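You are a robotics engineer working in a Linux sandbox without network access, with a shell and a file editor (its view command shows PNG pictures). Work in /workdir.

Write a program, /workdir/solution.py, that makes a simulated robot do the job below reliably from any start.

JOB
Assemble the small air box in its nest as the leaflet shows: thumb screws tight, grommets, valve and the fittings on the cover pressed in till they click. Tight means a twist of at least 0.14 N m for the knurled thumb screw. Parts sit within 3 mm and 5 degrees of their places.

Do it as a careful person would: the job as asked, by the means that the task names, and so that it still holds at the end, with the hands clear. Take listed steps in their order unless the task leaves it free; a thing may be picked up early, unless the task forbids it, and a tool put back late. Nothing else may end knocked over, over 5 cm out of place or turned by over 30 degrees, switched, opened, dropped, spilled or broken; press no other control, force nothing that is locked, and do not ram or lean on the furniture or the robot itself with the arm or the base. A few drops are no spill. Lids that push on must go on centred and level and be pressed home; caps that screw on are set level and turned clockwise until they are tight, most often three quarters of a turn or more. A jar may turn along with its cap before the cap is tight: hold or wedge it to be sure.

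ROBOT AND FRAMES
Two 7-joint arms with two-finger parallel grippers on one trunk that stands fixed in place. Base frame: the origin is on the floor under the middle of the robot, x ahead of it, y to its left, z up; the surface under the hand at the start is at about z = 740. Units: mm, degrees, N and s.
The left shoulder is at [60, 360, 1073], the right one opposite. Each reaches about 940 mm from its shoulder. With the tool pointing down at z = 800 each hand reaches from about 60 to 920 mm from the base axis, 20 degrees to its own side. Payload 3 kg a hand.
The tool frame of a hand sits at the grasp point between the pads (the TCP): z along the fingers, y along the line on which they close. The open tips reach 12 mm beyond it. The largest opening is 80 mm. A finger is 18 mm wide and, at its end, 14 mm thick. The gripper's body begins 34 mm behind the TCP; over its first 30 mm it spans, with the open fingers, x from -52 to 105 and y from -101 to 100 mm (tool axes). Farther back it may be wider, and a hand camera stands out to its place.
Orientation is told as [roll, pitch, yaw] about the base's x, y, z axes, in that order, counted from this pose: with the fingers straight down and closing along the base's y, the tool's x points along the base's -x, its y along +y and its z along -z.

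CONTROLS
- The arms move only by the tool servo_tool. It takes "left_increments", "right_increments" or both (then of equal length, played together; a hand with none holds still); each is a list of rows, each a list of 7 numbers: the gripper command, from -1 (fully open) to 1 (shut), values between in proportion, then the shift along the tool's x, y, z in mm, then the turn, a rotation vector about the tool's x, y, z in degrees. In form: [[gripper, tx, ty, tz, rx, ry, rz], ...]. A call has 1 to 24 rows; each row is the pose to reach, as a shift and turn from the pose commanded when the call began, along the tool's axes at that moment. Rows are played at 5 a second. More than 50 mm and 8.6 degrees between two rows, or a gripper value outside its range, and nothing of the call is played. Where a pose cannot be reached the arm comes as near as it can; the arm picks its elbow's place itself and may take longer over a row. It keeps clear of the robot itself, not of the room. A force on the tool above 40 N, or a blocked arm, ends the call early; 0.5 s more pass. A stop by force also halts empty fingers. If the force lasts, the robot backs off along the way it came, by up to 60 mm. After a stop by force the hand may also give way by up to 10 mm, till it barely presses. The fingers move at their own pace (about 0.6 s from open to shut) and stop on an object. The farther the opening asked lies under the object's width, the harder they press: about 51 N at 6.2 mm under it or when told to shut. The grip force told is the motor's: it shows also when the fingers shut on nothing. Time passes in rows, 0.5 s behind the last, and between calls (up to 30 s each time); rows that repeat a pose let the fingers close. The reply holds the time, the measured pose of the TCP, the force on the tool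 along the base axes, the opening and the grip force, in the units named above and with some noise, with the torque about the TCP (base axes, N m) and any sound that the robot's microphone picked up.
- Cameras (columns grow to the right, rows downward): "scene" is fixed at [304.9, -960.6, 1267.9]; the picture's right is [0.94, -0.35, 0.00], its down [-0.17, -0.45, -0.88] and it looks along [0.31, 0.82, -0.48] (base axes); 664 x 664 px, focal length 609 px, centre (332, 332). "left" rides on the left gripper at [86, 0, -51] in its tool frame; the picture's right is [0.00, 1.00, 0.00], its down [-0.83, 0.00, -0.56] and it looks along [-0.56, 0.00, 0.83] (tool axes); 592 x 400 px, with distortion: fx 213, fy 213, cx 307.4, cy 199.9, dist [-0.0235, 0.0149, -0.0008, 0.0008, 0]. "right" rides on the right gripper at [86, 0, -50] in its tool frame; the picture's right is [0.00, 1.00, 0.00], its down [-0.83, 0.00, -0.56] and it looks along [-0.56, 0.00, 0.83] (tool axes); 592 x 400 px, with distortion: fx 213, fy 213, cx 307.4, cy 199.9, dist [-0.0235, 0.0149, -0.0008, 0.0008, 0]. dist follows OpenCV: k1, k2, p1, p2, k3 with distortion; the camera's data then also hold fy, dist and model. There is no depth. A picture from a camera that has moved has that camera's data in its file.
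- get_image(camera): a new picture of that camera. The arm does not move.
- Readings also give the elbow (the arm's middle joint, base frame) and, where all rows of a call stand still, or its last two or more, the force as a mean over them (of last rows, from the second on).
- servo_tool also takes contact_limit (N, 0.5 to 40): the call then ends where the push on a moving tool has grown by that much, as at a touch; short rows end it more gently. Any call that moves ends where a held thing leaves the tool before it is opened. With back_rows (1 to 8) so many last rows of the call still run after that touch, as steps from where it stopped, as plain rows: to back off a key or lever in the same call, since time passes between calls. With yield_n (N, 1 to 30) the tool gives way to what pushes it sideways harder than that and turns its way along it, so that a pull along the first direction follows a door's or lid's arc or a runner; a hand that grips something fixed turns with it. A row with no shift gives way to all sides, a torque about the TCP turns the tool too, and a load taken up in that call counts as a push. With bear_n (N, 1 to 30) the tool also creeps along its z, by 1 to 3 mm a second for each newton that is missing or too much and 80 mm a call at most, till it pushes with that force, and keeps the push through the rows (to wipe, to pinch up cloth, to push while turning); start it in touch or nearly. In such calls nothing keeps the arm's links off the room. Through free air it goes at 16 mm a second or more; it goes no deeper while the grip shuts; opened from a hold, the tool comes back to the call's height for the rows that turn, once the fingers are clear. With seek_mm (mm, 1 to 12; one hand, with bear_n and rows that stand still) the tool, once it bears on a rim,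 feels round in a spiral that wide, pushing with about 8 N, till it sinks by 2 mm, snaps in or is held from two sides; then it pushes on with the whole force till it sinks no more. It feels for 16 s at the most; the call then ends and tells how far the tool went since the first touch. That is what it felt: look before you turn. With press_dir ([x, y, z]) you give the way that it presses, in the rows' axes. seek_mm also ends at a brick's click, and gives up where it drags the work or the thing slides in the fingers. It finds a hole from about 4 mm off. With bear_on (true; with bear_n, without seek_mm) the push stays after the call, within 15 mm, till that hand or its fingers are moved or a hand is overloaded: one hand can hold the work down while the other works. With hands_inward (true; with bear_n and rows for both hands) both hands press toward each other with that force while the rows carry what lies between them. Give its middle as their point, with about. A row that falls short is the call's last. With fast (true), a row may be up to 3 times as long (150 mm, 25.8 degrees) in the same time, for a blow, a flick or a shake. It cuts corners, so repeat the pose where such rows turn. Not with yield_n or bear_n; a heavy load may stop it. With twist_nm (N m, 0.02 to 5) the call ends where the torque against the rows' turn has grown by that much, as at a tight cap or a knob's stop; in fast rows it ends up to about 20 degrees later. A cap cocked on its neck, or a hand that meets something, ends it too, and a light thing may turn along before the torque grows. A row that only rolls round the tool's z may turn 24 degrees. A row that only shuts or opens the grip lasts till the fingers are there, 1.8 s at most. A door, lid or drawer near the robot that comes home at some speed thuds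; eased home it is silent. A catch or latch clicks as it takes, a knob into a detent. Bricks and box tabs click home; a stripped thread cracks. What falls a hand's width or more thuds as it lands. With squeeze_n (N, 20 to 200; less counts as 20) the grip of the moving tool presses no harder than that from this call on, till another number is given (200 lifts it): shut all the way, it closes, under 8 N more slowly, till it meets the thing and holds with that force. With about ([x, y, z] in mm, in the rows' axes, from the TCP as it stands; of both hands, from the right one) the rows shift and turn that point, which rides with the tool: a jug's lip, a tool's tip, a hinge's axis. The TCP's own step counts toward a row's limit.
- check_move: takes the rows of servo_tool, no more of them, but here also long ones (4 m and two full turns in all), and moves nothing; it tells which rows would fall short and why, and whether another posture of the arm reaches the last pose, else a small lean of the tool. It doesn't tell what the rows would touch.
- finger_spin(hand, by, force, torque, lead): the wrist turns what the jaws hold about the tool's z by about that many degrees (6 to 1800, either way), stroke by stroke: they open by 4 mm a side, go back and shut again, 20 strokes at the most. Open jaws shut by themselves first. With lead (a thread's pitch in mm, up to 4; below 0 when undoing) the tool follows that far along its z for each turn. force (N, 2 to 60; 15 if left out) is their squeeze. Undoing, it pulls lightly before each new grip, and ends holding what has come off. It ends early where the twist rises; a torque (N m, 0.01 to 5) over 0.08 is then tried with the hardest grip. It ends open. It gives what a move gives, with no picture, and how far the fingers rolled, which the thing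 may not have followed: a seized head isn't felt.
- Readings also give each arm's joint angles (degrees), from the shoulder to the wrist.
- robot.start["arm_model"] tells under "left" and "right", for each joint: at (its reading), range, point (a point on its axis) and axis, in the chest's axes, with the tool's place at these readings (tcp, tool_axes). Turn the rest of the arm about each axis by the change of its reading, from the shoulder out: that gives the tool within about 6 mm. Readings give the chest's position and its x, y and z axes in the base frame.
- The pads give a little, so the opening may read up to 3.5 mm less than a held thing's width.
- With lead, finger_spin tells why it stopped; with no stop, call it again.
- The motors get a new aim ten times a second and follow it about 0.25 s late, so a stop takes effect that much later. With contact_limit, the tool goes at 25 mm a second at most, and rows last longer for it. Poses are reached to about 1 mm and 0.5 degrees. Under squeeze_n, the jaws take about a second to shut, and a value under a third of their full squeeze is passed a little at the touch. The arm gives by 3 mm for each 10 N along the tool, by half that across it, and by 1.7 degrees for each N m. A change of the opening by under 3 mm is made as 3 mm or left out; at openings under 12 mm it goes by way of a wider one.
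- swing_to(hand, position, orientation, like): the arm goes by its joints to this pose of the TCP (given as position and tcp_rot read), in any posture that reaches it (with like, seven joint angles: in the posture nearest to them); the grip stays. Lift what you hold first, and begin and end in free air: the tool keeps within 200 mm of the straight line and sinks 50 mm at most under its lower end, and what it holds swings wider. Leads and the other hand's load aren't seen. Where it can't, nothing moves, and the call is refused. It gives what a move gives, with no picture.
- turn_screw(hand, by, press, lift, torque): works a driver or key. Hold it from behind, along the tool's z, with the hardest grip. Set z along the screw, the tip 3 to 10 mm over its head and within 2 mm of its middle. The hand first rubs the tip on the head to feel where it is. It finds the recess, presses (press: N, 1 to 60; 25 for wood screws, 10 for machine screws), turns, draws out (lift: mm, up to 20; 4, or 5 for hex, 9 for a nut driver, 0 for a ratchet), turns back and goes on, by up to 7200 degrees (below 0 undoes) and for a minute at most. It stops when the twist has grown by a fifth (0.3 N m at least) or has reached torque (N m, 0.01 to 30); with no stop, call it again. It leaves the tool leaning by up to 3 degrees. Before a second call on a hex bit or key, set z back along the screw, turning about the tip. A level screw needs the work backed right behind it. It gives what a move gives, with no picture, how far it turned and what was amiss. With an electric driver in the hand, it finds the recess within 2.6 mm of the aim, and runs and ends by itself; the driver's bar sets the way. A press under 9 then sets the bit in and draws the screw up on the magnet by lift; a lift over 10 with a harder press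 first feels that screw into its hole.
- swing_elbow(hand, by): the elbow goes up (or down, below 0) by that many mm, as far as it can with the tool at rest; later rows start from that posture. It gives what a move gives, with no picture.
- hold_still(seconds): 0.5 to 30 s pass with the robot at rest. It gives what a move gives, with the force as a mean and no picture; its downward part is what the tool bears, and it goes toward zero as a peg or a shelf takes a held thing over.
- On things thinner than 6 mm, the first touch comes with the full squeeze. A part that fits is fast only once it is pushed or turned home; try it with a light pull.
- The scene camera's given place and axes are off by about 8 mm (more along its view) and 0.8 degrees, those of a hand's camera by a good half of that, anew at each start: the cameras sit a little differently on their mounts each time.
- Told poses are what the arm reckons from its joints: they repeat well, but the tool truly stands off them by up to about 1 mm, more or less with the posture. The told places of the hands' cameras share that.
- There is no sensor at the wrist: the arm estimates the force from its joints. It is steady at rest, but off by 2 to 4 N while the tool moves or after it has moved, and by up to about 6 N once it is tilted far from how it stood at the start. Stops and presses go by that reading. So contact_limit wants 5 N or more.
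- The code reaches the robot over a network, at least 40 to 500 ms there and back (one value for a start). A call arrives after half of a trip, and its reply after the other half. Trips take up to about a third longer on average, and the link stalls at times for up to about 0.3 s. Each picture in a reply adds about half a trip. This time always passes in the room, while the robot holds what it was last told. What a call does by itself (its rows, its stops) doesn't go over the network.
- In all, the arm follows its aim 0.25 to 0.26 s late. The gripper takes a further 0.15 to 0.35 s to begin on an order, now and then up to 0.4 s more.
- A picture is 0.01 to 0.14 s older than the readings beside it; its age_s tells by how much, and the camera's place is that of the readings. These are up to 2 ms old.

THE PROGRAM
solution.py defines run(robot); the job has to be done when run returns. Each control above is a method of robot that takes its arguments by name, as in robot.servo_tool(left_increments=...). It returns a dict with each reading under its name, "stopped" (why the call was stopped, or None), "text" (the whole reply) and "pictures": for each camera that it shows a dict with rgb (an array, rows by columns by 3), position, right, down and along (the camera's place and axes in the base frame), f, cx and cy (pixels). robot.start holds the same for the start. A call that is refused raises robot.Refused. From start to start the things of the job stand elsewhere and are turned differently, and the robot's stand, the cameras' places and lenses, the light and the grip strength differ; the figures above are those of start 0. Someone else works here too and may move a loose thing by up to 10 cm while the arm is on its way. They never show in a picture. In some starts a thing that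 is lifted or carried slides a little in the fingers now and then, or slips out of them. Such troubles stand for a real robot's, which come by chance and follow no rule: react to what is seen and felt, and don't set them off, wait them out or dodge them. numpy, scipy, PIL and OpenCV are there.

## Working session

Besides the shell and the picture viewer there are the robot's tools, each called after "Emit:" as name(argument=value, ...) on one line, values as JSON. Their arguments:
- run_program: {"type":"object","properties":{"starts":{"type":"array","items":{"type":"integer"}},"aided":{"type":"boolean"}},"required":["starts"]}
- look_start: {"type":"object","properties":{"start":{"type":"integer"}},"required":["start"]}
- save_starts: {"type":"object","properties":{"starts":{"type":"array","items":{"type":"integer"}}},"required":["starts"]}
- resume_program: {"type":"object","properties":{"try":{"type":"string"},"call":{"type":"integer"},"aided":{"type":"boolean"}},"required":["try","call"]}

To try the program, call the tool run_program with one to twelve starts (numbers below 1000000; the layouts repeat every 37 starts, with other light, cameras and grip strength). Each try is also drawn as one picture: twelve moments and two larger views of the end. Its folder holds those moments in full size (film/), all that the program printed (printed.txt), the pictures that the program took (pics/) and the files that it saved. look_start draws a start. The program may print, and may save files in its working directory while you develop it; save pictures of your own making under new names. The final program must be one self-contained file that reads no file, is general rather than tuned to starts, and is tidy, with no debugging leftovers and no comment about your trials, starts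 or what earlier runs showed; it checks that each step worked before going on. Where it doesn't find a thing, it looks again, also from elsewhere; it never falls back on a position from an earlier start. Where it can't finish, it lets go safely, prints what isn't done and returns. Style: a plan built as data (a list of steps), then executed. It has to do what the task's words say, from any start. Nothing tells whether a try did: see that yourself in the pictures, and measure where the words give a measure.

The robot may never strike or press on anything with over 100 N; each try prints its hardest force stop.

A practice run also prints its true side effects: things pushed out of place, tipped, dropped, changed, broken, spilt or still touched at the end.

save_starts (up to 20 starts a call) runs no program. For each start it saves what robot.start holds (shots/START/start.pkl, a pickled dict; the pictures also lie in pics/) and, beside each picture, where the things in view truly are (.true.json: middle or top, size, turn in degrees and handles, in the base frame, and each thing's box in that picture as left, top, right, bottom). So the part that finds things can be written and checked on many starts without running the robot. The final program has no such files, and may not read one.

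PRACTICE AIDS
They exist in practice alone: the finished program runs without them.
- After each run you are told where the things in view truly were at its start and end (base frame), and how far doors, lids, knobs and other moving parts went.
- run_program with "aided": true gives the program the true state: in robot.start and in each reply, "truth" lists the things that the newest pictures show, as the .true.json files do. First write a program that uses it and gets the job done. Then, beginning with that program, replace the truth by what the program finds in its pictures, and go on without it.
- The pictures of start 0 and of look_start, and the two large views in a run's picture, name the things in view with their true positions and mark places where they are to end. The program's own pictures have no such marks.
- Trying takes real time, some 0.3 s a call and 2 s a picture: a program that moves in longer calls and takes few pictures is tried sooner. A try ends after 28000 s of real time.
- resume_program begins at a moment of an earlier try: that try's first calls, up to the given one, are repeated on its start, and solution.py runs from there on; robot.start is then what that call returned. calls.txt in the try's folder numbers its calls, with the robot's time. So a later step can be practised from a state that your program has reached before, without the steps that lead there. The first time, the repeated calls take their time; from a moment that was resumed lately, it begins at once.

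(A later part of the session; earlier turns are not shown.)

```bash
cd /workdir; cat tools/scr.py; cat exp/debug.py
```

```text
import sys,glob,re,numpy as np
num=r'(-?\d+\.?\d*)'
for run in sys.argv[1:]:
  for d in sorted([p[:-8] for p in glob.glob(f'/workdir/runs/{run}_start*/log.txt')]):
    prev=None; seat=way=rel=None; pop=False; feels=[]; n=0; step=''
    for l in open(d+'/log.txt',errors='ignore'):
        m=re.search(r'STEP (\d+) (\w+) (\w*)',l)
        if m: step=m[2]+' '+m[3]; pop=False
        if 'seat cover' in l: seat=[float(x) for x in re.findall(num,l.split('seat cover')[1])]
        if ' way ' in l: way=l.split(' way ')[1].split('>')[0].strip()
        if l.rstrip().endswith(' insert'): feels=[]
        if ' feel ' in l: feels.append(l.split(' feel ')[1].split()[0])
        if 'load' in l: gf=l.split()[-1]
        if 'released at' in l: rel=[float(x) for x in re.findall(num,l.split('released at')[1])]
        if 'heard' in l and 'pop' in l: pop=True
        m=re.search(r'truth (\w*) bu (.*) gr.* co (\S*) ho (\S*)',l)
        if m:
            b=[(int(z),int(y)) for z,y in re.findall(r'z(\d+)y(-?\d+)',m[2]) if int(z)>768]
            if prev and b and step=='fit_part screw' and m[1]=='insert' and seat and rel:
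                dy=max(sorted(min(abs((y-py+180)%360-180) for _,py in prev) for z,y in b)[:len(prev)])
                lug=np.array([70*np.sign(rel[0]),77.1*np.sign(rel[1])]); off=np.array(seat[:2])+np.radians(seat[4])*np.array([-lug[1],lug[0]])
                print(d[-12:-9],d[-3:],l[1:].split()[0].rjust(4),'POP ' if pop else 'jolt' if dy>3 else '    ',f'{dy:3d} lug{np.sign(lug).astype(int)} coveroff {off.round(1)} {np.linalg.norm(off):.1f} rel {(np.array(rel[:2])-lug).round(1)} z{rel[2]} t{rel[3]} {way.split()[0]} {way.split()[2]} {gf} feels',*feels,'co',m[3],'ho',m[4])
            prev=b or prev

# ======================= development only =======================
import pickle,time,os,resource,sys
np.set_printoptions(precision=1,suppress=True,linewidth=200)
SEIS=os.path.exists('/workdir/SEIS')
CAP=4500
LOG=open('log.txt','w'); ST=dict(call=0,job=None,views=[],step=-1)
def log(*a):
    j=ST['job']; t=max(x.reply['t'] for x in j.arms) if j else 0
    print(f'[{ST["call"]} {t:.0f}s]',*a,file=LOG,flush=True)
class Counting:
    def __init__(s,r): s.r=r; s.start=r.start; s.Refused=r.Refused
    def __getattr__(s,n):
        def f(**k):
            ST['call']+=1; r=getattr(s.r,n)(**k)
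            if n.startswith('swing'): log('     ',n)
            if r.get('heard'): log('     heard',r['heard'])
            if r.get('stopped') and 'changed by as much' not in r['stopped']: log('     stopped:',r['stopped'][:200])
            for key in r:
                if 'out of reach' in key and n!='swing_elbow': log('     ',key,r[key],r.get(key.split()[0]+'_joint angles'))
            for side in ('left','right'):
                q=r.get(side+'_joint angles')
                if q is not None and (abs(q[2])>90)!=ST.get(side,False): ST[side]=abs(q[2])>90; log('      posture',side,q)
            return r
        return f
def loc(p): return place(inverse(ST['job'].the('housing').pose),p)
def dT(T):
    R=T[:3,:3]; l=angle(R[:,2],-Z); return f"{'u' if R[2,0]>0 else 'd'}{l:.0f}"+(f"r{abs(angle(R[:,1],Z)-90):.0f}" if abs(R[2,1])>.1 else '')+f"y{heading(T@frame(R=DOWN)):.0f}"
def dt(t): return f'{t.kind}{t.middle} t{tilt(t.pose):.0f} s{t.score:.2f}'
def wrap(cls,name,before=None,after=None):
    f=getattr(cls,name)
    @functools.wraps(f)
    def g(*a,**k):
        c=before(*a,**k) if before else None
        r=f(*a,**k)
        if after: after(c,r,*a,**k)
        return r
    setattr(cls,name,g)
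def _look(c,v,arm):
    j=ST['job']; v.call=ST['call']
    ST['views'].append(dict(call=ST['call'],side=arm.side,tool=arm.told,opening=arm.opening,mount=(arm.rig.mount,arm.rig.offset),who=sys._getframe(2).f_code.co_name,
        things=[(t.kind,t.pose.astype('f4')) for t in j.things],held=arm.held and (arm.held.kind,arm.held.pose)))
    with open('looks.pkl','ab') as f: pickle.dump(ST['views'].pop(),f)
wrap(Arm,'look',after=_look)
wrap(Arm,'feel',after=lambda c,r,arm,T,*a:log(f'    feel {r:.1f} z{arm.pose[2,3]:.1f} xy{(arm.pose-T)[:2,3]}','touch' if arm.trouble else ''))
wrap(Arm,'bear',lambda arm,*a,**k:arm.pose,lambda c,r,arm,*a,**k:log(f'    bear{a[:2]}{k or ""} d{(arm.pose-c)[:3,3]} z{arm.pose[2,3]:.1f} F{arm.force}'))
wrap(Arm,'read',after=lambda c,r,arm,rep:(setattr(arm,'force',np.array(rep[arm.side+'_force'])),'fingers rolled' in rep and log('    spin',rep['fingers rolled'],f'z{arm.pose[2,3]:.1f}','other',rep[('left' if arm.side=='right' else 'right')+'_force'])))
wrap(Bench,'take_stock',lambda j,*a:list(j.things),lambda c,r,j,v,*a:log(f'  stock({len(v)} views):',*[dt(t) for t in j.things if t not in c],'| missing',[k for k in j.wanted if j.missing(k)]))
wrap(Bench,'look_over',lambda j,box,*a:log('  look over',np.round(box)))
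wrap(Bench,'measured',after=lambda c,r,j,t,v:log('  measured','PAIR'*(r.shape is not SHAPES[r.kind]),dt(r),'local',loc(r.middle),'moved %.1f %.0f'%(np.linalg.norm(r.middle-t.middle),angle(r.pose[:3,2],t.pose[:3,2])),f'(was s{t.score:.2f})'))
wrap(Bench,'examine',after=lambda c,r,j,arm,t:r or log('  REFUTED',dt(t)))
wrap(Bench,'sighted',after=lambda c,r,j,t,v:(t.kind in('housing','cover','nest') or len(v)==1) and log(f'    sighted {t.kind} {(r.pose-t.pose)[:3,3]} {heading(r.pose)-heading(t.pose):.1f} s{r.score:.2f} n{len(v)}' if r is not t else f'    sighted {t.kind} FAILED'))
wrap(Job,'way',after=lambda c,r,j,*a:log('  way',r and ' > '.join(f'{"LR"[m.arm]}{"*"*m.start.pinched} w{m.width:.0f}/{m.opening:.0f} {dT(m.take)}-{dT(m.give)} t{tilt(m.end.thing.pose):.0f}{"H"*bool(m.end.seat)} ({m.effort:.1f}/{m.price:.1f})' for m in r)))
wrap(Job,'check_load',lambda j,arm,v:arm.held,lambda c,r,j,arm,v:log(f'    load {arm.held.middle-c.middle} {rotvec(arm.held.pose[:3,:3]@c.pose[:3,:3].T)}',f's{arm.held.score:.2f}' if arm.held is not c else 'NOFIT',f'w{arm.opening} gf{arm.grip_force}'))
wrap(Job,'grip',after=lambda c,r,arm,k,w:log(f'    grip {bool(r)} w{arm.opening}/{w:.1f} gf{arm.grip_force}')); Job.grip=staticmethod(Job.grip)
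wrap(Job,'insert',lambda j,arm,s,b=None:log('  insert'))
wrap(Job,'set_down',lambda j,*a:log('  set_down'))
wrap(Job,'release',lambda j,arm,o:f'F{arm.force} w{arm.opening}>{o:.0f} {dT(arm.pose)}',lambda c,r,j,*a:log('  released at',loc(r.pose[:3,3]),'tilt %.1f'%tilt(r.pose),c))
wrap(Job,'lies_in',after=lambda c,r,j,t,s:sys._getframe(2).f_code.co_name=='locate' and log('  seat',t.kind,(inverse(j.seated(s).pose)@t.pose)[:3,3],'tilt %.1f yaw %.2f'%(tilt(t.pose),(heading(inverse(j.seated(s).pose)@t.pose)+90)%180-90)))
_stroke=stroke
def stroke(t,*a):
    r=_stroke(t,*a); log('  stroke',r and (r[0].side,dT(r[1]),r[1][:3,3]-t.middle,r[2])); return r
wrap(Arm,'unwind',lambda a:log('  unwind',a.joints))
wrap(Job,'has_slid',after=lambda c,r,j,a:r and log('  SLID'))
wrap(Job,'uncage',lambda j,t:j.caged(t) and log('  CAGED'))
wrap(Job,'stance',after=lambda c,r,j,*a:log('  stance',r[0].side,r[1] is not None and dT(r[1])))
def _play(c,r,arm,poses,*a,**k):
    if sys._getframe(2).f_code.co_name=='drag': log('    dragged',(arm.pose-c)[:3,3],arm.force,arm.trouble[:40])
    if sys._getframe(2).f_code.co_name=='<listcomp>' or sys._getframe(2).f_code.co_name=='squash': log(f'      squash {arm.asked:.1f} w{arm.opening} gf{arm.grip_force}')
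    if sys._getframe(2).f_code.co_name=='shove': log(f'      shove d{(arm.pose-c)[:3,3]} F{arm.force}')
    if sys._getframe(2).f_code.co_name=='tighten': log(f'    turn {heading(c)-heading(arm.pose):.0f} tz{-arm.torque[2]:.2f} gf{arm.grip_force}')
wrap(Arm,'play',lambda arm,*a,**k:arm.pose,_play)
wrap(Arm,'jaws',after=lambda c,r,arm,o,**k:sys._getframe(2).f_code.co_name=='tighten' and log(f'    jaws {o} tz{-arm.torque[2]:.2f}'))
def seis(tag):
    if not ST.get('aided'): return
    p=ST['job'].arms[0].robot.get_image(camera='scene'); t=p['truth']; t=t['things'] if isinstance(t,dict) else t
    ST['job'].heard.note(p)
    H=ST['job'].the('housing').pose
    f=lambda n,g:' '.join(g(x,place(inverse(H),np.array(x['centre'],float))) for x in sorted(t,key=lambda x:x['centre']) if n in x['name'] and np.linalg.norm((np.array(x['centre'])-H[:3,3])[:2])<135)
    log('      truth',tag,'bu',f('bush',lambda x,p:f"z{x['centre'][2]:.0f}y{x['yaw']:.0f}"),'gr',f('grommet',lambda x,p:f"{x['centre'][2]:.0f}"),'sc',f('screw',lambda x,p:"%.0f,%.0f,%.0f"%tuple(x['centre'])+f"t{x.get('tilt')}"),'co',f('cover',lambda x,p:"%.0f,%.0f,%.0f"%tuple(x['centre'])),'ho',f('housing',lambda x,p:"%.0f,%.0f"%tuple(x['centre'][:2])))
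wrap(Arm,'twirl',after=lambda c,r,arm,T:log(f'    twirl {r:.1f}'))
wrap(Job,'insert',after=lambda *a:GROUP or seis('insert'))
_print=print
def print(*a,**k):
    if 'file' not in k: log('!!',*a)
    _print(*a,**k)
SEATS=list(dict.fromkeys(s.seat for s in PLAN if s.seat))
_judged=judged
def judged(*a):
    r=_judged(*a)
    if sys._getframe(1).f_code.co_name=='inspect': log('  inspected',dt(r),loc(r.pose[:3,3]))
    return r
try: START=int(os.getcwd().split('start')[-1])
except ValueError: START=0
GROUP={9:'A',8:'B',7:'C'}.get(START//100000)      # stress runs: parts are dropped on purpose
KINDS={'A':('grommet','bush','baffle','valve'),'B':('grid','filter','cover','screw','bung','elbow','sensor','straightener','cap'),'C':('baffle','valve','grid','filter','cover','straightener','cap')}.get(GROUP)
NAME={'grid':'grid','filter':'filter','cap':'cap'}
RNG=np.random.default_rng(START)
def truth_of(kind):
    if not ST.get('aided'): return
    p=ST['job'].arms[0].robot.get_image(camera='scene'); t=p['truth']; t=t['things'] if isinstance(t,dict) else t
    log('      TRUTH',*[f"{x['name']}{loc(np.array(x['centre'],float)).round()}t{x.get('tilt')}" for x in t if kind in x['name']])
if GROUP:
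    CAP=2300; ATTEMPTS=5; _follow=Arm.follow
    def follow(arm,poses,opening=None):
        if arm.held and ST.get('drop')==arm.held.kind and sys._getframe(1).f_code.co_name=='go':
            ST['drop']=None; k=min(int(RNG.uniform(0.1,1.25)*len(poses)),len(poses)); poses=poses+poses[-1:]*3; w=arm.opening+10
            arm.play(poses[:max(k-6,1)]); rows=arm.rows(poses[max(k-6,1):k+3])
            for r in rows[arm.side+'_increments'][-3:]: r[0]=1-w/40
            arm.read(arm.robot.servo_tool(**rows)); arm.jaws(w); log('  DROPPED',arm.held.kind,'at',loc(place(arm.pose,arm.held.middle)),f'{k}/{len(poses)-3}'); truth_of(arm.held.kind)
            raise Lost('dropped on purpose')
        return _follow(arm,poses,opening)
    Arm.follow=follow
def state(j):
    ix=j.things.index
    return dict(things=[(t.kind,t.pose,t.score) for t in j.things],seats=[(SEATS.index(s),ix(t),0) for s,t in j.fitted.items()],mounts=[(a.rig.mount,a.rig.offset) for a in j.arms],sore=j.sore,last=j.last_seen,call=ST['call'],start=ST['start'],done=[PLAN.index(s) for s in j.done],heard=dict(vars(j.heard)))
def restore(j,d):
    j.things=[Thing(k,SHAPES[k],T,s) for k,T,s in d['things'] for k in [k.replace('trays','nest')]]; j.fitted={SEATS[s]:j.things[t] for s,t,a in d['seats']}; j.last_seen=d['last']; j.done={PLAN[n] for n in d['done']}
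    isinstance(d['heard'],dict) and vars(j.heard).update(d['heard']); j.pressed={s.seat for s in j.done if s.action is Job.press}
    for a,m in zip(j.arms,d['mounts']): a.rig.mount,a.rig.offset=m
def run(robot):
    d=RESUME and pickle.load(open(f'/workdir/runs/{RESUME[0]}/state{RESUME[1]}.pkl','rb'))
    if d: robot.start={**d['start'],**robot.start}; ST['call']=d['call']
    ST['start']={k:v for k,v in robot.start.items() if k not in('pictures','truth')}
    job=Job(Counting(robot),Counter(s.seat.kind for s in PLAN if s.action is Job.fit_part)); ST['job']=job; tries=job.tries
    if d: restore(job,d)
    ST['aided']='truth' in robot.start or SEIS
    if GROUP: job.done|={s for s in PLAN if s.seat and (s.seat.kind not in KINDS or s.action in(Job.start_screw,Job.tighten,Job.inspect) or s.seat in SCREWS[2:])}; dropped=set()
    while (to_do:=[s for s in PLAN if s not in job.done]) and tries[to_do[0]]<ATTEMPTS:
        step=to_do[0]; n=PLAN.index(step)
        if n>=STOP or job.arms[0].reply['t']>CAP or job.arms[1].reply['t']>CAP or os.path.exists('stop') or os.path.exists('../stop'): break
        if n and not os.path.exists(f'state{n}.pkl'): job.arms[0].play([job.arms[0].pose]); pickle.dump(state(job),open(f'state{n}.pkl','wb'))
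        if GROUP and step.action is Job.fit_part and step not in dropped:
            dropped.add(step); ST['drop']=step.seat.kind if RNG.random()<(1 if step.seat.kind=='baffle' else 0.6) else None
        log(f'STEP {n} {step.action.__name__} {step.seat.kind if step.seat else ""} try {tries[step]+1} cpu {time.process_time():.0f}'); attempt(job,step)
        if GROUP and step.seat and step not in job.done and tries[step]>=ATTEMPTS and step.seat is not COVER:
            log('!! GIVEN UP',step); truth_of(step.seat.kind); job.done|={s for s in PLAN if s.seat and s.seat.lines_up(step.seat) and s.seat.kind not in LARGE or s is step}
        if n>1 and not GROUP and step.action not in (Job.inspect,Job.locate_base): seis('')
        if n==0: log('leaflet',[(loc(t.pose[:3,3]),round(t.score,2)) for t in job.things if t.kind=='leaflet'],'mounts',*[(a.rig.mount[:3,3],rotvec(a.rig.mount[:3,:3]),a.rig.offset) for a in job.arms])
    if to_do: attempt(job,PLAN[-1])
    print(f'FAILED at {n}' if to_do else 'DONE',f't={job.arms[1].reply["t"]:.0f} cpu={time.process_time():.0f} mem={resource.getrusage(0).ru_maxrss/1e3:.0f}')
```

```bash
cd /workdir; python tools/scr.py 074 083 | cut -c1-190
```

```text
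074 168  992 jolt  29 lug[1 1] coveroff [ 0.4 -0. ] 0.4 rel [ 0.3 -0.5] z71.8 t0.3 L u8y-150-u7y165 gf38.8 feels -0.1 -0.0 co 561,0,832 ho 560,0
074 168 1072 jolt  21 lug[-1 -1] coveroff [-0.4  0.6] 0.7 rel [1.3 0. ] z71.0 t0.4 L u37y98-d53y-120 gf39.0 feels -0.5 0.6 co 559,1,832 ho 
074 168 1164 POP   99 lug[ 1 -1] coveroff [-0.3 -0.2] 0.4 rel [-0.4  2. ] z70.3 t1.0 R u37y-19-d52y105 gf39.6 feels 0.4 0.2 co 560,0,832 ho 560,0
074 168 1616        0 lug[-1  1] coveroff [ 0. -0.] 0.1 rel [ 0.4 -1. ] z70.5 t0.6 L u30y82-d45y-75 gf39.4 feels 0.5 -0.4 co 560,0,832 ho 
074 169  830        0 lug[1 1] coveroff [0.5 0.1] 0.5 rel [0.  1.4] z70.2 t0.5 R d0y45-d0y105 gf34.3 feels 0.2 -0.1 co 561,-1,832 ho 
074 169  898        0 lug[-1 -1] coveroff [ 0.4 -0.4] 0.6 rel [ 0.7 -0.4] z71.3 t0.3 L u8y-150-u8y-135 gf33.3 feels 0.3 -0.0 co 560,0,832 ho 560,0
074 169  971        0 lug[ 1 -1] coveroff [ 0.4 -0.3] 0.5 rel [0.6 0.1] z71.3 t0.5 R d8y-30-d8y-165 gf33.6 feels 0.4 -0.8 co 560,0,832 ho 
074 169 1070        0 lug[-1  1] coveroff [ 0.3 -1.1] 1.1 rel [0.8 0.8] z70.6 t0.8 L u37y-106-d38y-105 gf34.5 feels -0.4 0.4 co 560,0,832 ho 560,0
074 170  703        0 lug[1 1] coveroff [-0.6 -1.4] 1.5 rel [0.4 1.4] z71.7 t0.4 R d0y45-d0y45 gf32.3 feels 0.2 0.1 co 560,0,832 ho 
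074 170  786        0 lug[-1 -1] coveroff [-0.1 -0.2] 0.2 rel [-0.5  0.4] z70.7 t1.3 L d8y30-d8y-105 gf43.7 feels -0.2 -0.0 co 560,0,832 ho 560,0
074 170  885        0 lug[ 1 -1] coveroff [-0.   0.1] 0.1 rel [-1.5  0.2] z70.8 t1.0 R u15y30-d82y90 gf36.2 feels 0.2 -0.0 co 560,0,832 ho 560,0
074 170  984        0 lug[-1  1] coveroff [0.5 0.3] 0.6 rel [-0.6 -0.3] z70.4 t0.7 L u26r14y5-d52y-75 gf31.7 feels -0.5 0.4 co 560,0,832 ho 560,0
074 171  732        0 lug[1 1] coveroff [-1.1  1.1] 1.6 rel [-0.5  2.7] z70.6 t2.5 L d0y-45-d0y-0 gf40.3 feels -1.0 0.2 co 561,150,832 ho 
074 171  801        1 lug[-1 -1] coveroff [0.1 0.1] 0.1 rel [-0.1 -1.1] z71.4 t0.4 L d0y-45-d0y-90 gf39.5 feels -0.5 0.1 co 560,150,832 ho 560,150
074 171  871        0 lug[ 1 -1] coveroff [ 0.2 -0.1] 0.2 rel [-0.6  0.9] z70.1 t1.1 L d33r14y-28-u45y-150 gf40.4 feels 0.1 0.9 co 561,150,832 ho 
074 171  991        1 lug[ 1 -1] coveroff [0.7 0.6] 0.9 rel [1.7 0.6] z71.5 t1.6 R u37y-86-d37y150 gf39.0 feels -0.1 0.2 co 560,150,832 ho 
074 172 1152        0 lug[1 1] coveroff [ 0.1 -0.3] 0.4 rel [-0.2  0.7] z70.0 t0.6 L u15y-180-u15y-165 gf44.1 feels -0.6 0.7 co 610,0,832 ho 
074 172 1252        0 lug[-1 -1] coveroff [0.  0.2] 0.2 rel [-0.4 -0.6] z71.4 t0.2 L u15y150-u15y75 gf44.0 feels -0.3 0.2 co 610,0,832 ho 610,0
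074 172 1315        0 lug[ 1 -1] coveroff [-0.3 -0.2] 0.4 rel [-1.7 -0.2] z70.2 t0.8 L u7r6y-90-d22y-120 gf42.8 feels -0.1 -0.1 co 610,0,832 ho 610,0
074 172 1465        0 lug[-1  1] coveroff [0.5 0.2] 0.5 rel [-0.7 -0.4] z71.2 t0.7 R u45y90-d30y105 gf43.5 feels 0.3 3.5 3.4 -0.1 co 610,0,832 ho 610,0
074 173  679 jolt  15 lug[1 1] coveroff [-0.9  0.2] 1.0 rel [-0.9  0.2] z71.4 t0.2 L d0y-45-d0y-90 gf36.3 feels -0.0 -0.6 co 560,51,832 ho 
074 173  749 jolt   6 lug[-1 -1] coveroff [-1.3  0.7] 1.5 rel [-1.3  0.1] z71.4 t0.4 L u8y-150-u7y-15 gf38.1 feels -0.1 -0.5 co 560,50,832 ho 560,50
074 173  823        0 lug[ 1 -1] coveroff [0.3 0.1] 0.3 rel [ 0.1 -0.5] z71.6 t0.5 R u0y165-d0y75 gf37.6 feels -1.0 0.5 co 560,49,832 ho 
074 173  890        0 lug[-1  1] coveroff [0.3 0.6] 0.7 rel [-1.4  0.1] z70.8 t0.3 L u7y-132-d68y-75 gf40.0 feels 0.2 0.0 co 561,51,832 ho 560,50
074 175 1055        0 lug[1 1] coveroff [-0.9  0.9] 1.3 rel [ 1.4 -0.1] z71.3 t0.1 R d7y34-u82y-75 gf33.0 feels 0.6 -0.6 co 561,50,832 ho 560,50
074 175 1135        1 lug[-1 -1] coveroff [-0.7  0.5] 0.8 rel [0.2 1.6] z71.3 t0.7 L u20r14y-85-d60y-105 gf33.6 feels -0.3 -0.1 co 560,50,832 ho 
074 175 1235        1 lug[ 1 -1] coveroff [-0. -0.] 0.0 rel [1.6 0.9] z71.0 t0.7 R u37y-92-d38y105 gf32.4 feels -0.0 0.3 co 560,50,832 ho 560,50
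074 175 1356        1 lug[-1  1] coveroff [0.  0.1] 0.1 rel [-0.6  0.1] z71.8 t0.1 R u30y173-d45y120 gf33.4 feels -0.4 3.7 0.5 co 560,50,832 ho 
074 176  917 jolt   6 lug[1 1] coveroff [0.9 0.6] 1.0 rel [1.5 1. ] z71.1 t0.8 R d15y45-d15y105 gf38.4 feels 0.3 0.7 co 611,-1,832 ho 
074 176  989        0 lug[-1 -1] coveroff [0.  0.7] 0.7 rel [1.  0.5] z71.3 t1.5 R u15y-150-u15y-45 gf38.7 feels 0.4 0.4 co 610,0,832 ho 
074 176 1066        0 lug[ 1 -1] coveroff [0.2 0.2] 0.3 rel [ 0.1 -0.3] z70.2 t0.8 L u15y150-u15y45 gf38.5 feels 0.5 0.1 co 611,0,832 ho 
074 176 1157        0 lug[-1  1] coveroff [0.2 0.7] 0.7 rel [-0.9  0.6] z70.7 t0.6 L u38y123-d38y-135 gf37.8 feels 0.0 -0.3 co 611,0,832 ho 
083 178  810        0 lug[1 1] coveroff [-1.   0.3] 1.0 rel [0.  0.3] z70.1 t0.7 L d0y-45-d0y-90 gf33.2 feels 0.5 0.0 co 560,50,832 ho 
083 178  892        0 lug[-1 -1] coveroff [ 0. -0.] 0.1 rel [0.4 0.1] z70.4 t3.1 L u37y47-d37y-165 gf33.7 feels 1.2 -0.2 co 560,50,832 ho 560,50
083 178  976        1 lug[ 1 -1] coveroff [-0.1  0. ] 0.1 rel [1.1 0.9] z69.7 t0.2 R u21y-9-d53y90 gf34.3 feels -0.0 -0.6 co 560,49,832 ho 560,50
083 178 1080        0 lug[-1  1] coveroff [0.2 0.3] 0.4 rel [0.3 0.5] z70.1 t0.8 L u30y-90-d45y-105 gf33.5 feels 0.9 -0.7 co 561,51,832 ho 560,50
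083 179 1055 jolt  58 lug[1 1] coveroff [-0.  -0.1] 0.1 rel [0.9 1.2] z69.2 t0.3 R u7y109-d68y75 gf45.7 feels 0.4 0.1 co 610,-49,832 ho 
083 179 1183        0 lug[-1 -1] coveroff [ 0.2 -0. ] 0.3 rel [-0.6 -0.5] z70.0 t0.9 L u38y-151-d37y-165 gf35.9 feels 0.2 -0.5 co 611,-49,832 ho 
083 179 1288        0 lug[ 1 -1] coveroff [-0.7 -0.1] 0.7 rel [-0.1 -0.2] z70.1 t0.7 L u37y-160-d52y-75 gf33.3 feels 0.2 0.7 co 611,-49,832 ho 
083 179 1736        0 lug[-1  1] coveroff [-0.4  0.5] 0.6 rel [ 0.  -1.1] z68.1 t0.6 L d15y-34-u75y75 gf45.5 feels -0.3 0.3 co 610,-50,832 ho 
083 180  761        0 lug[1 1] coveroff [-0.3  0.2] 0.3 rel [-0.7  0.1] z69.9 t0.8 L u45y116-d30y-120 gf33.4 feels -0.2 -0.5 co 560,-50,832 ho 560,-50
083 180  841        0 lug[-1 -1] coveroff [-0.1 -0.8] 0.8 rel [-0.2 -0.1] z69.6 t0.6 L u26r14y-10-d53y-120 gf32.2 feels -0.3 0.0 co 560,-50,832 ho 560,-50
083 180  973 jolt   6 lug[ 1 -1] coveroff [-0.4  0.3] 0.5 rel [-1.  -0.1] z70.2 t2.2 R u38y-121-d38y135 gf35.4 feels -0.1 5.0 5.3 -0.1 co 560,-50,832 ho 560,-50
083 180 1259        0 lug[-1  1] coveroff [-1. -0.] 1.0 rel [0.1 0.8] z69.7 t0.9 L u17r14y26-u82y90 gf30.8 feels -0.3 0.4 co 560,-50,832 ho 560,-50
083 181 1879 jolt   9 lug[1 1] coveroff [-0.6 -0.2] 0.6 rel [0.9 0.2] z71.0 t0.5 R d15y30-d15y-30 gf40.4 feels -0.1 0.2 co 611,50,832 ho 610,49
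083 181 1953        0 lug[-1 -1] coveroff [-1.1  0.5] 1.2 rel [0.3 0. ] z69.6 t0.6 L u30y31-d60y-90 gf39.7 feels -0.0 -0.1 co 610,50,832 ho 
083 181 2039        0 lug[ 1 -1] coveroff [-0.2  0. ] 0.2 rel [ 0.1 -0.1] z70.1 t0.5 R u30y-97-d60y105 gf40.5 feels -1.1 0.3 co 610,49,832 ho 
083 181 2111        0 lug[-1  1] coveroff [-0.3  0.3] 0.4 rel [ 1.5 -0.4] z69.2 t0.3 L u7y175-d83y-90 gf38.1 feels 0.3 -0.4 co 610,50,832 ho 610,49
083 182 1609 jolt  80 lug[1 1] coveroff [ 0.4 -0.8] 0.9 rel [0.3 2.1] z71.0 t0.5 L d15y-45-d15y-75 gf38.9 feels -0.1 -0.1 co 609,100,832 ho 
083 182 1693        1 lug[-1 -1] coveroff [-0.4 -1.2] 1.3 rel [ 0.1 -0.3] z69.5 t1.5 L u37y-137-d53y-120 gf38.7 feels -0.3 -0.2 co 610,101,832 ho 
083 182 1779        0 lug[ 1 -1] coveroff [-0.4  0.7] 0.8 rel [-0.4 -0.5] z71.0 t0.2 L d17r15y81-u82y-150 gf34.3 feels -0.5 0.2 co 610,100,832 ho 
083 182 1892        0 lug[-1  1] coveroff [-0.5 -0.6] 0.8 rel [0.9 1.5] z69.6 t0.5 L u22y3-d52y-60 gf37.1 feels 0.1 0.4 co 610,100,832 ho 
083 183  684 POP  102 lug[1 1] coveroff [0.  0.9] 0.9 rel [0.4 0.2] z71.1 t0.2 L u15y-180-u15y-150 gf38.0 feels 0.1 -0.0 co 610,50,832 ho 
083 183  800        0 lug[-1 -1] coveroff [0.6 0.2] 0.6 rel [0.  0.4] z70.4 t0.9 R d15y30-d15y120 gf37.6 feels 1.2 0.1 co 610,50,832 ho 610,50
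083 183  882        1 lug[ 1 -1] coveroff [0.4 0.7] 0.8 rel [-0.1 -0.7] z69.8 t0.1 L u45y130-d30y150 gf37.5 feels -0.4 0.6 co 610,50,832 ho 610,50
083 183 1045        0 lug[-1  1] coveroff [-0.2  0.2] 0.3 rel [-0.2 -0.7] z71.0 t1.0 L d7y-21-u68y60 gf35.4 feels 0.4 1.9 co 610,50,832 ho 
083 183 1166        0 lug[-1  1] coveroff [0.1 0. ] 0.1 rel [-0.4 -0.1] z69.3 t0.3 L u30y7-d45y-75 gf35.9 feels -0.0 0.3 co 610,50,832 ho 
083 184  855        0 lug[1 1] coveroff [ 0.5 -0.1] 0.5 rel [0.6 0.4] z70.0 t0.4 R u21y146-d53y120 gf43.2 feels -0.4 0.4 co 560,-1,832 ho 560,0
083 184  931        0 lug[-1 -1] coveroff [ 0.7 -0.3] 0.8 rel [-1.2  1.9] z69.8 t0.7 R d10y44-u60y180 gf43.1 feels 0.3 0.2 co 560,1,832 ho 560,0
083 184 1018        0 lug[ 1 -1] coveroff [-0.5 -0.5] 0.7 rel [0.5 0.8] z69.4 t1.1 L d7y8-d83y-0 gf39.6 feels -0.5 -0.4 co 560,1,832 ho 
083 184 1151        0 lug[-1  1] coveroff [ 0.2 -0.4] 0.5 rel [-1.5 -0.4] z69.8 t0.6 R u37y30-d37y135 gf39.7 feels -0.2 0.1 co 560,0,832 ho 560,0
083 185 1579 POP    1 lug[1 1] coveroff [-1.   0.1] 1.0 rel [1.1 1.6] z69.6 t0.3 R d8y30-d8y75 gf40.9 feels -0.0 0.1 co 610,-50,832 ho 
083 186  747        0 lug[1 1] coveroff [ 0.3 -0.2] 0.3 rel [0.7 1.7] z71.1 t0.3 L d8y30-d8y-75 gf36.4 feels -0.3 0.8 co 561,-51,832 ho 560,-51
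083 186  821 POP    0 lug[-1 -1] coveroff [0.5 0.6] 0.8 rel [-0.2  0.4] z69.7 t0.2 R d7y180-d8y105 gf34.8 feels 0.2 -0.1 co 560,-50,832 ho 560,-50
083 186  926        0 lug[ 1 -1] coveroff [-0. -0.] 0.0 rel [ 1.  -1.2] z69.8 t2.2 L u14r14y-164-u75y180 gf35.4 feels -0.0 0.8 co 560,-50,832 ho 560,-51
083 186 1050 POP   92 lug[-1  1] coveroff [-1.   0.2] 1.0 rel [-2.5  1.6] z71.2 t0.3 L u15y32-d60y-90 gf34.8 feels -0.5 -0.5 co 560,-50,832 ho 560,-50
083 187  925        0 lug[1 1] coveroff [ 0.7 -1.2] 1.4 rel [ 0.6 -0.2] z69.8 t0.4 R u0y150-d0y-15 gf42.7 feels 0.7 0.2 co 560,50,832 ho 560,49
083 187  994        0 lug[-1 -1] coveroff [-0.5 -0.6] 0.8 rel [ 0.5 -1.1] z70.6 t0.5 L d0y-45-d0y165 gf33.2 feels -0.4 -0.2 co 559,49,832 ho 560,50
083 187 1081        0 lug[ 1 -1] coveroff [-0.1 -0.8] 0.8 rel [ 1.8 -0.5] z69.0 t0.8 R u7y26-d68y90 gf33.3 feels -0.2 0.3 co 559,49,832 ho 560,50
083 187 1198        0 lug[-1  1] coveroff [-0.4 -0.8] 0.9 rel [-1.1  0.4] z69.7 t0.1 R u37y179-d37y120 gf33.3 feels -0.4 -0.2 co 560,51,832 ho 560,50
```

```bash
cd /workdir; ls -t exp | head -20; ls -d runs/0[5-8]* | grep -v -E "05[2-4]|074|083" | tr '\n' ' '; echo; cat tools/mkk.sh; cat exp/j2.py | head -90
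```

```text
mode.txt
debug.py
x.py
rel3.py
rel2.py
rel.py
j9.py
k1.py
k0.py
j8.py
j7.py
j6.py
j5.py
j4.py
j3.py
j2.py
head2.py
j1.py
e50.py
head.py
runs/050_start123 runs/051_start124 runs/055_start165 runs/056_start165 runs/057_start165 runs/058_start165 runs/059_start165 runs/060_start165 runs/061_start165 runs/062_start165 runs/063_start165 runs/064_start165 runs/065_start165 runs/066_start165 runs/067_start165 runs/068_start165 runs/069_start165 runs/070_start165 runs/071_start167 runs/072_start167 runs/073_start165 runs/075_start177 runs/076_start177 runs/077_start177 runs/078_start177 runs/079_start177 runs/080_start177 runs/081_start171 runs/082_start171 
mkk(){ cat src/[1-8]*.py exp/debug.py exp/k0.py $1 > solution.py; python3 -c "import solution"; }
def run(robot):
    V=variant(); A,R=begin(robot,'054_start165'); A.asked=0; S=Seis(robot,(560,100)); top=A.pose; rng=np.random.default_rng(int(V[1]))
    v=V[0]
    if v=='high': A.move(raised(top,3))
    if v=='low': A.move(raised(top,-3),speed=10); out(' moved',A.force,S(),S.where('screw','cover'))
    if v=='held':
        for k in range(1,8): A.move(raised(top,-k),speed=10); out(' moved',k,A.force,S(),S.where('screw','cover'))
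    if v=='roll': A.move(top@flat(0,0,0,40))
    if v=='wait': robot.hold_still(seconds=5); out(' waited',S())
    if v=='slow': A.jaws(A.opening+3.2)
    else: A.jaws(35)
    out('first',S(),S.where('screw','cover','grommet'))
    for k in range(int(V[2])):
        A.jaws(32); A.move(raised(top,-5)); Job.grip(A,'screw',21.3); base=A.pose; g=S()
        A.play([base@flat(0,0,0,-8),base@flat(0,0,0,-16)]+[raised(base@flat(0,0,0,-16),z) for z in (3,6,9,9)]); l=S(); f=A.force
        h=rng.uniform(3,8); ti=rng.uniform(0,3); d=rng.uniform(0,360); roll=rng.uniform(-40,40); off=rng.normal(0,0.3,2)
        T=twisted(raised(base@flat(0,0,0,roll),h),turn(turn(Z,d)@X,ti),base[:3,3]-(0,0,25))
        A.move(shifted(T,(*off,0))); m=S(); w=S.where('screw'); f2=A.force
        A.jaws(35); out(k,f'h{h:.1f} t{ti:.1f} d{d:.0f} r{roll:.0f}',off,'grip',g,'lift',l,f[2],'move',m,f2,w,'REL',S(),S.where('screw','cover'))
        if not any('bush' in x['name'] and abs(x['centre'][2]-771)<2 for x in S.t): break
```

```bash
cd /workdir && for r in runs/05[5-9]* runs/06* runs/07[0-3]* runs/08[12]*; do echo "== $r"; head -c 900 $r/printed.txt | head -14 | cut -c1-170; done 2>/dev/null | head -200
```

```text
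== runs/055_start165
== runs/056_start165
== runs/057_start165
== runs/058_start165
== runs/059_start165
Traceback (most recent call last):
  File "solution.py", line 2278, in run
    A.play([raised(base,z) for z in (1.5,3,4.5)]+[raised(T,4.5)]*3); m=S(); w=S.where('screw','cover'); f=A.force
    ~~~~~~^^^^^^^^^^^^^^^^^^^^^^^^^^^^^^^^^^^^^^^^^^^^^^^^^^^^^^^^^
  File "solution.py", line 822, in play
    self.read(self.robot.servo_tool(**self.rows(poses[first:first + 24]), **options))
              ~~~~~~~~~~~~~~~~~~~~~^^^^^^^^^^^^^^^^^^^^^^^^^^^^^^^^^^^^^^^^^^^^^^^^^
== runs/060_start165
== runs/061_start165
== runs/062_start165
== runs/063_start165
== runs/064_start165
== runs/065_start165
== runs/066_start165
== runs/067_start165
== runs/068_start165
== runs/069_start165
== runs/070_start165
== runs/071_start167
== runs/072_start167
== runs/073_start165
== runs/081_start171
Traceback (most recent call last):
  File "solution.py", line 2573, in run
    exec(open('/workdir/exp/x.py').read(),globals()); experiment(robot)
                                                      ~~~~~~~~~~^^^^^^^
  File "<string>", line 20, in experiment
  File "solution.py", line 2545, in restore
    j.things=[Thing(k,SHAPES[k],T,s) for k,T,s in d['things'] for k in [k.replace('trays','nest')]]; j.fitted={SEATS[s]:j.things[t] for s,t,a in d['seats']}; j.last_seen=
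                                                           
== runs/082_start171
```

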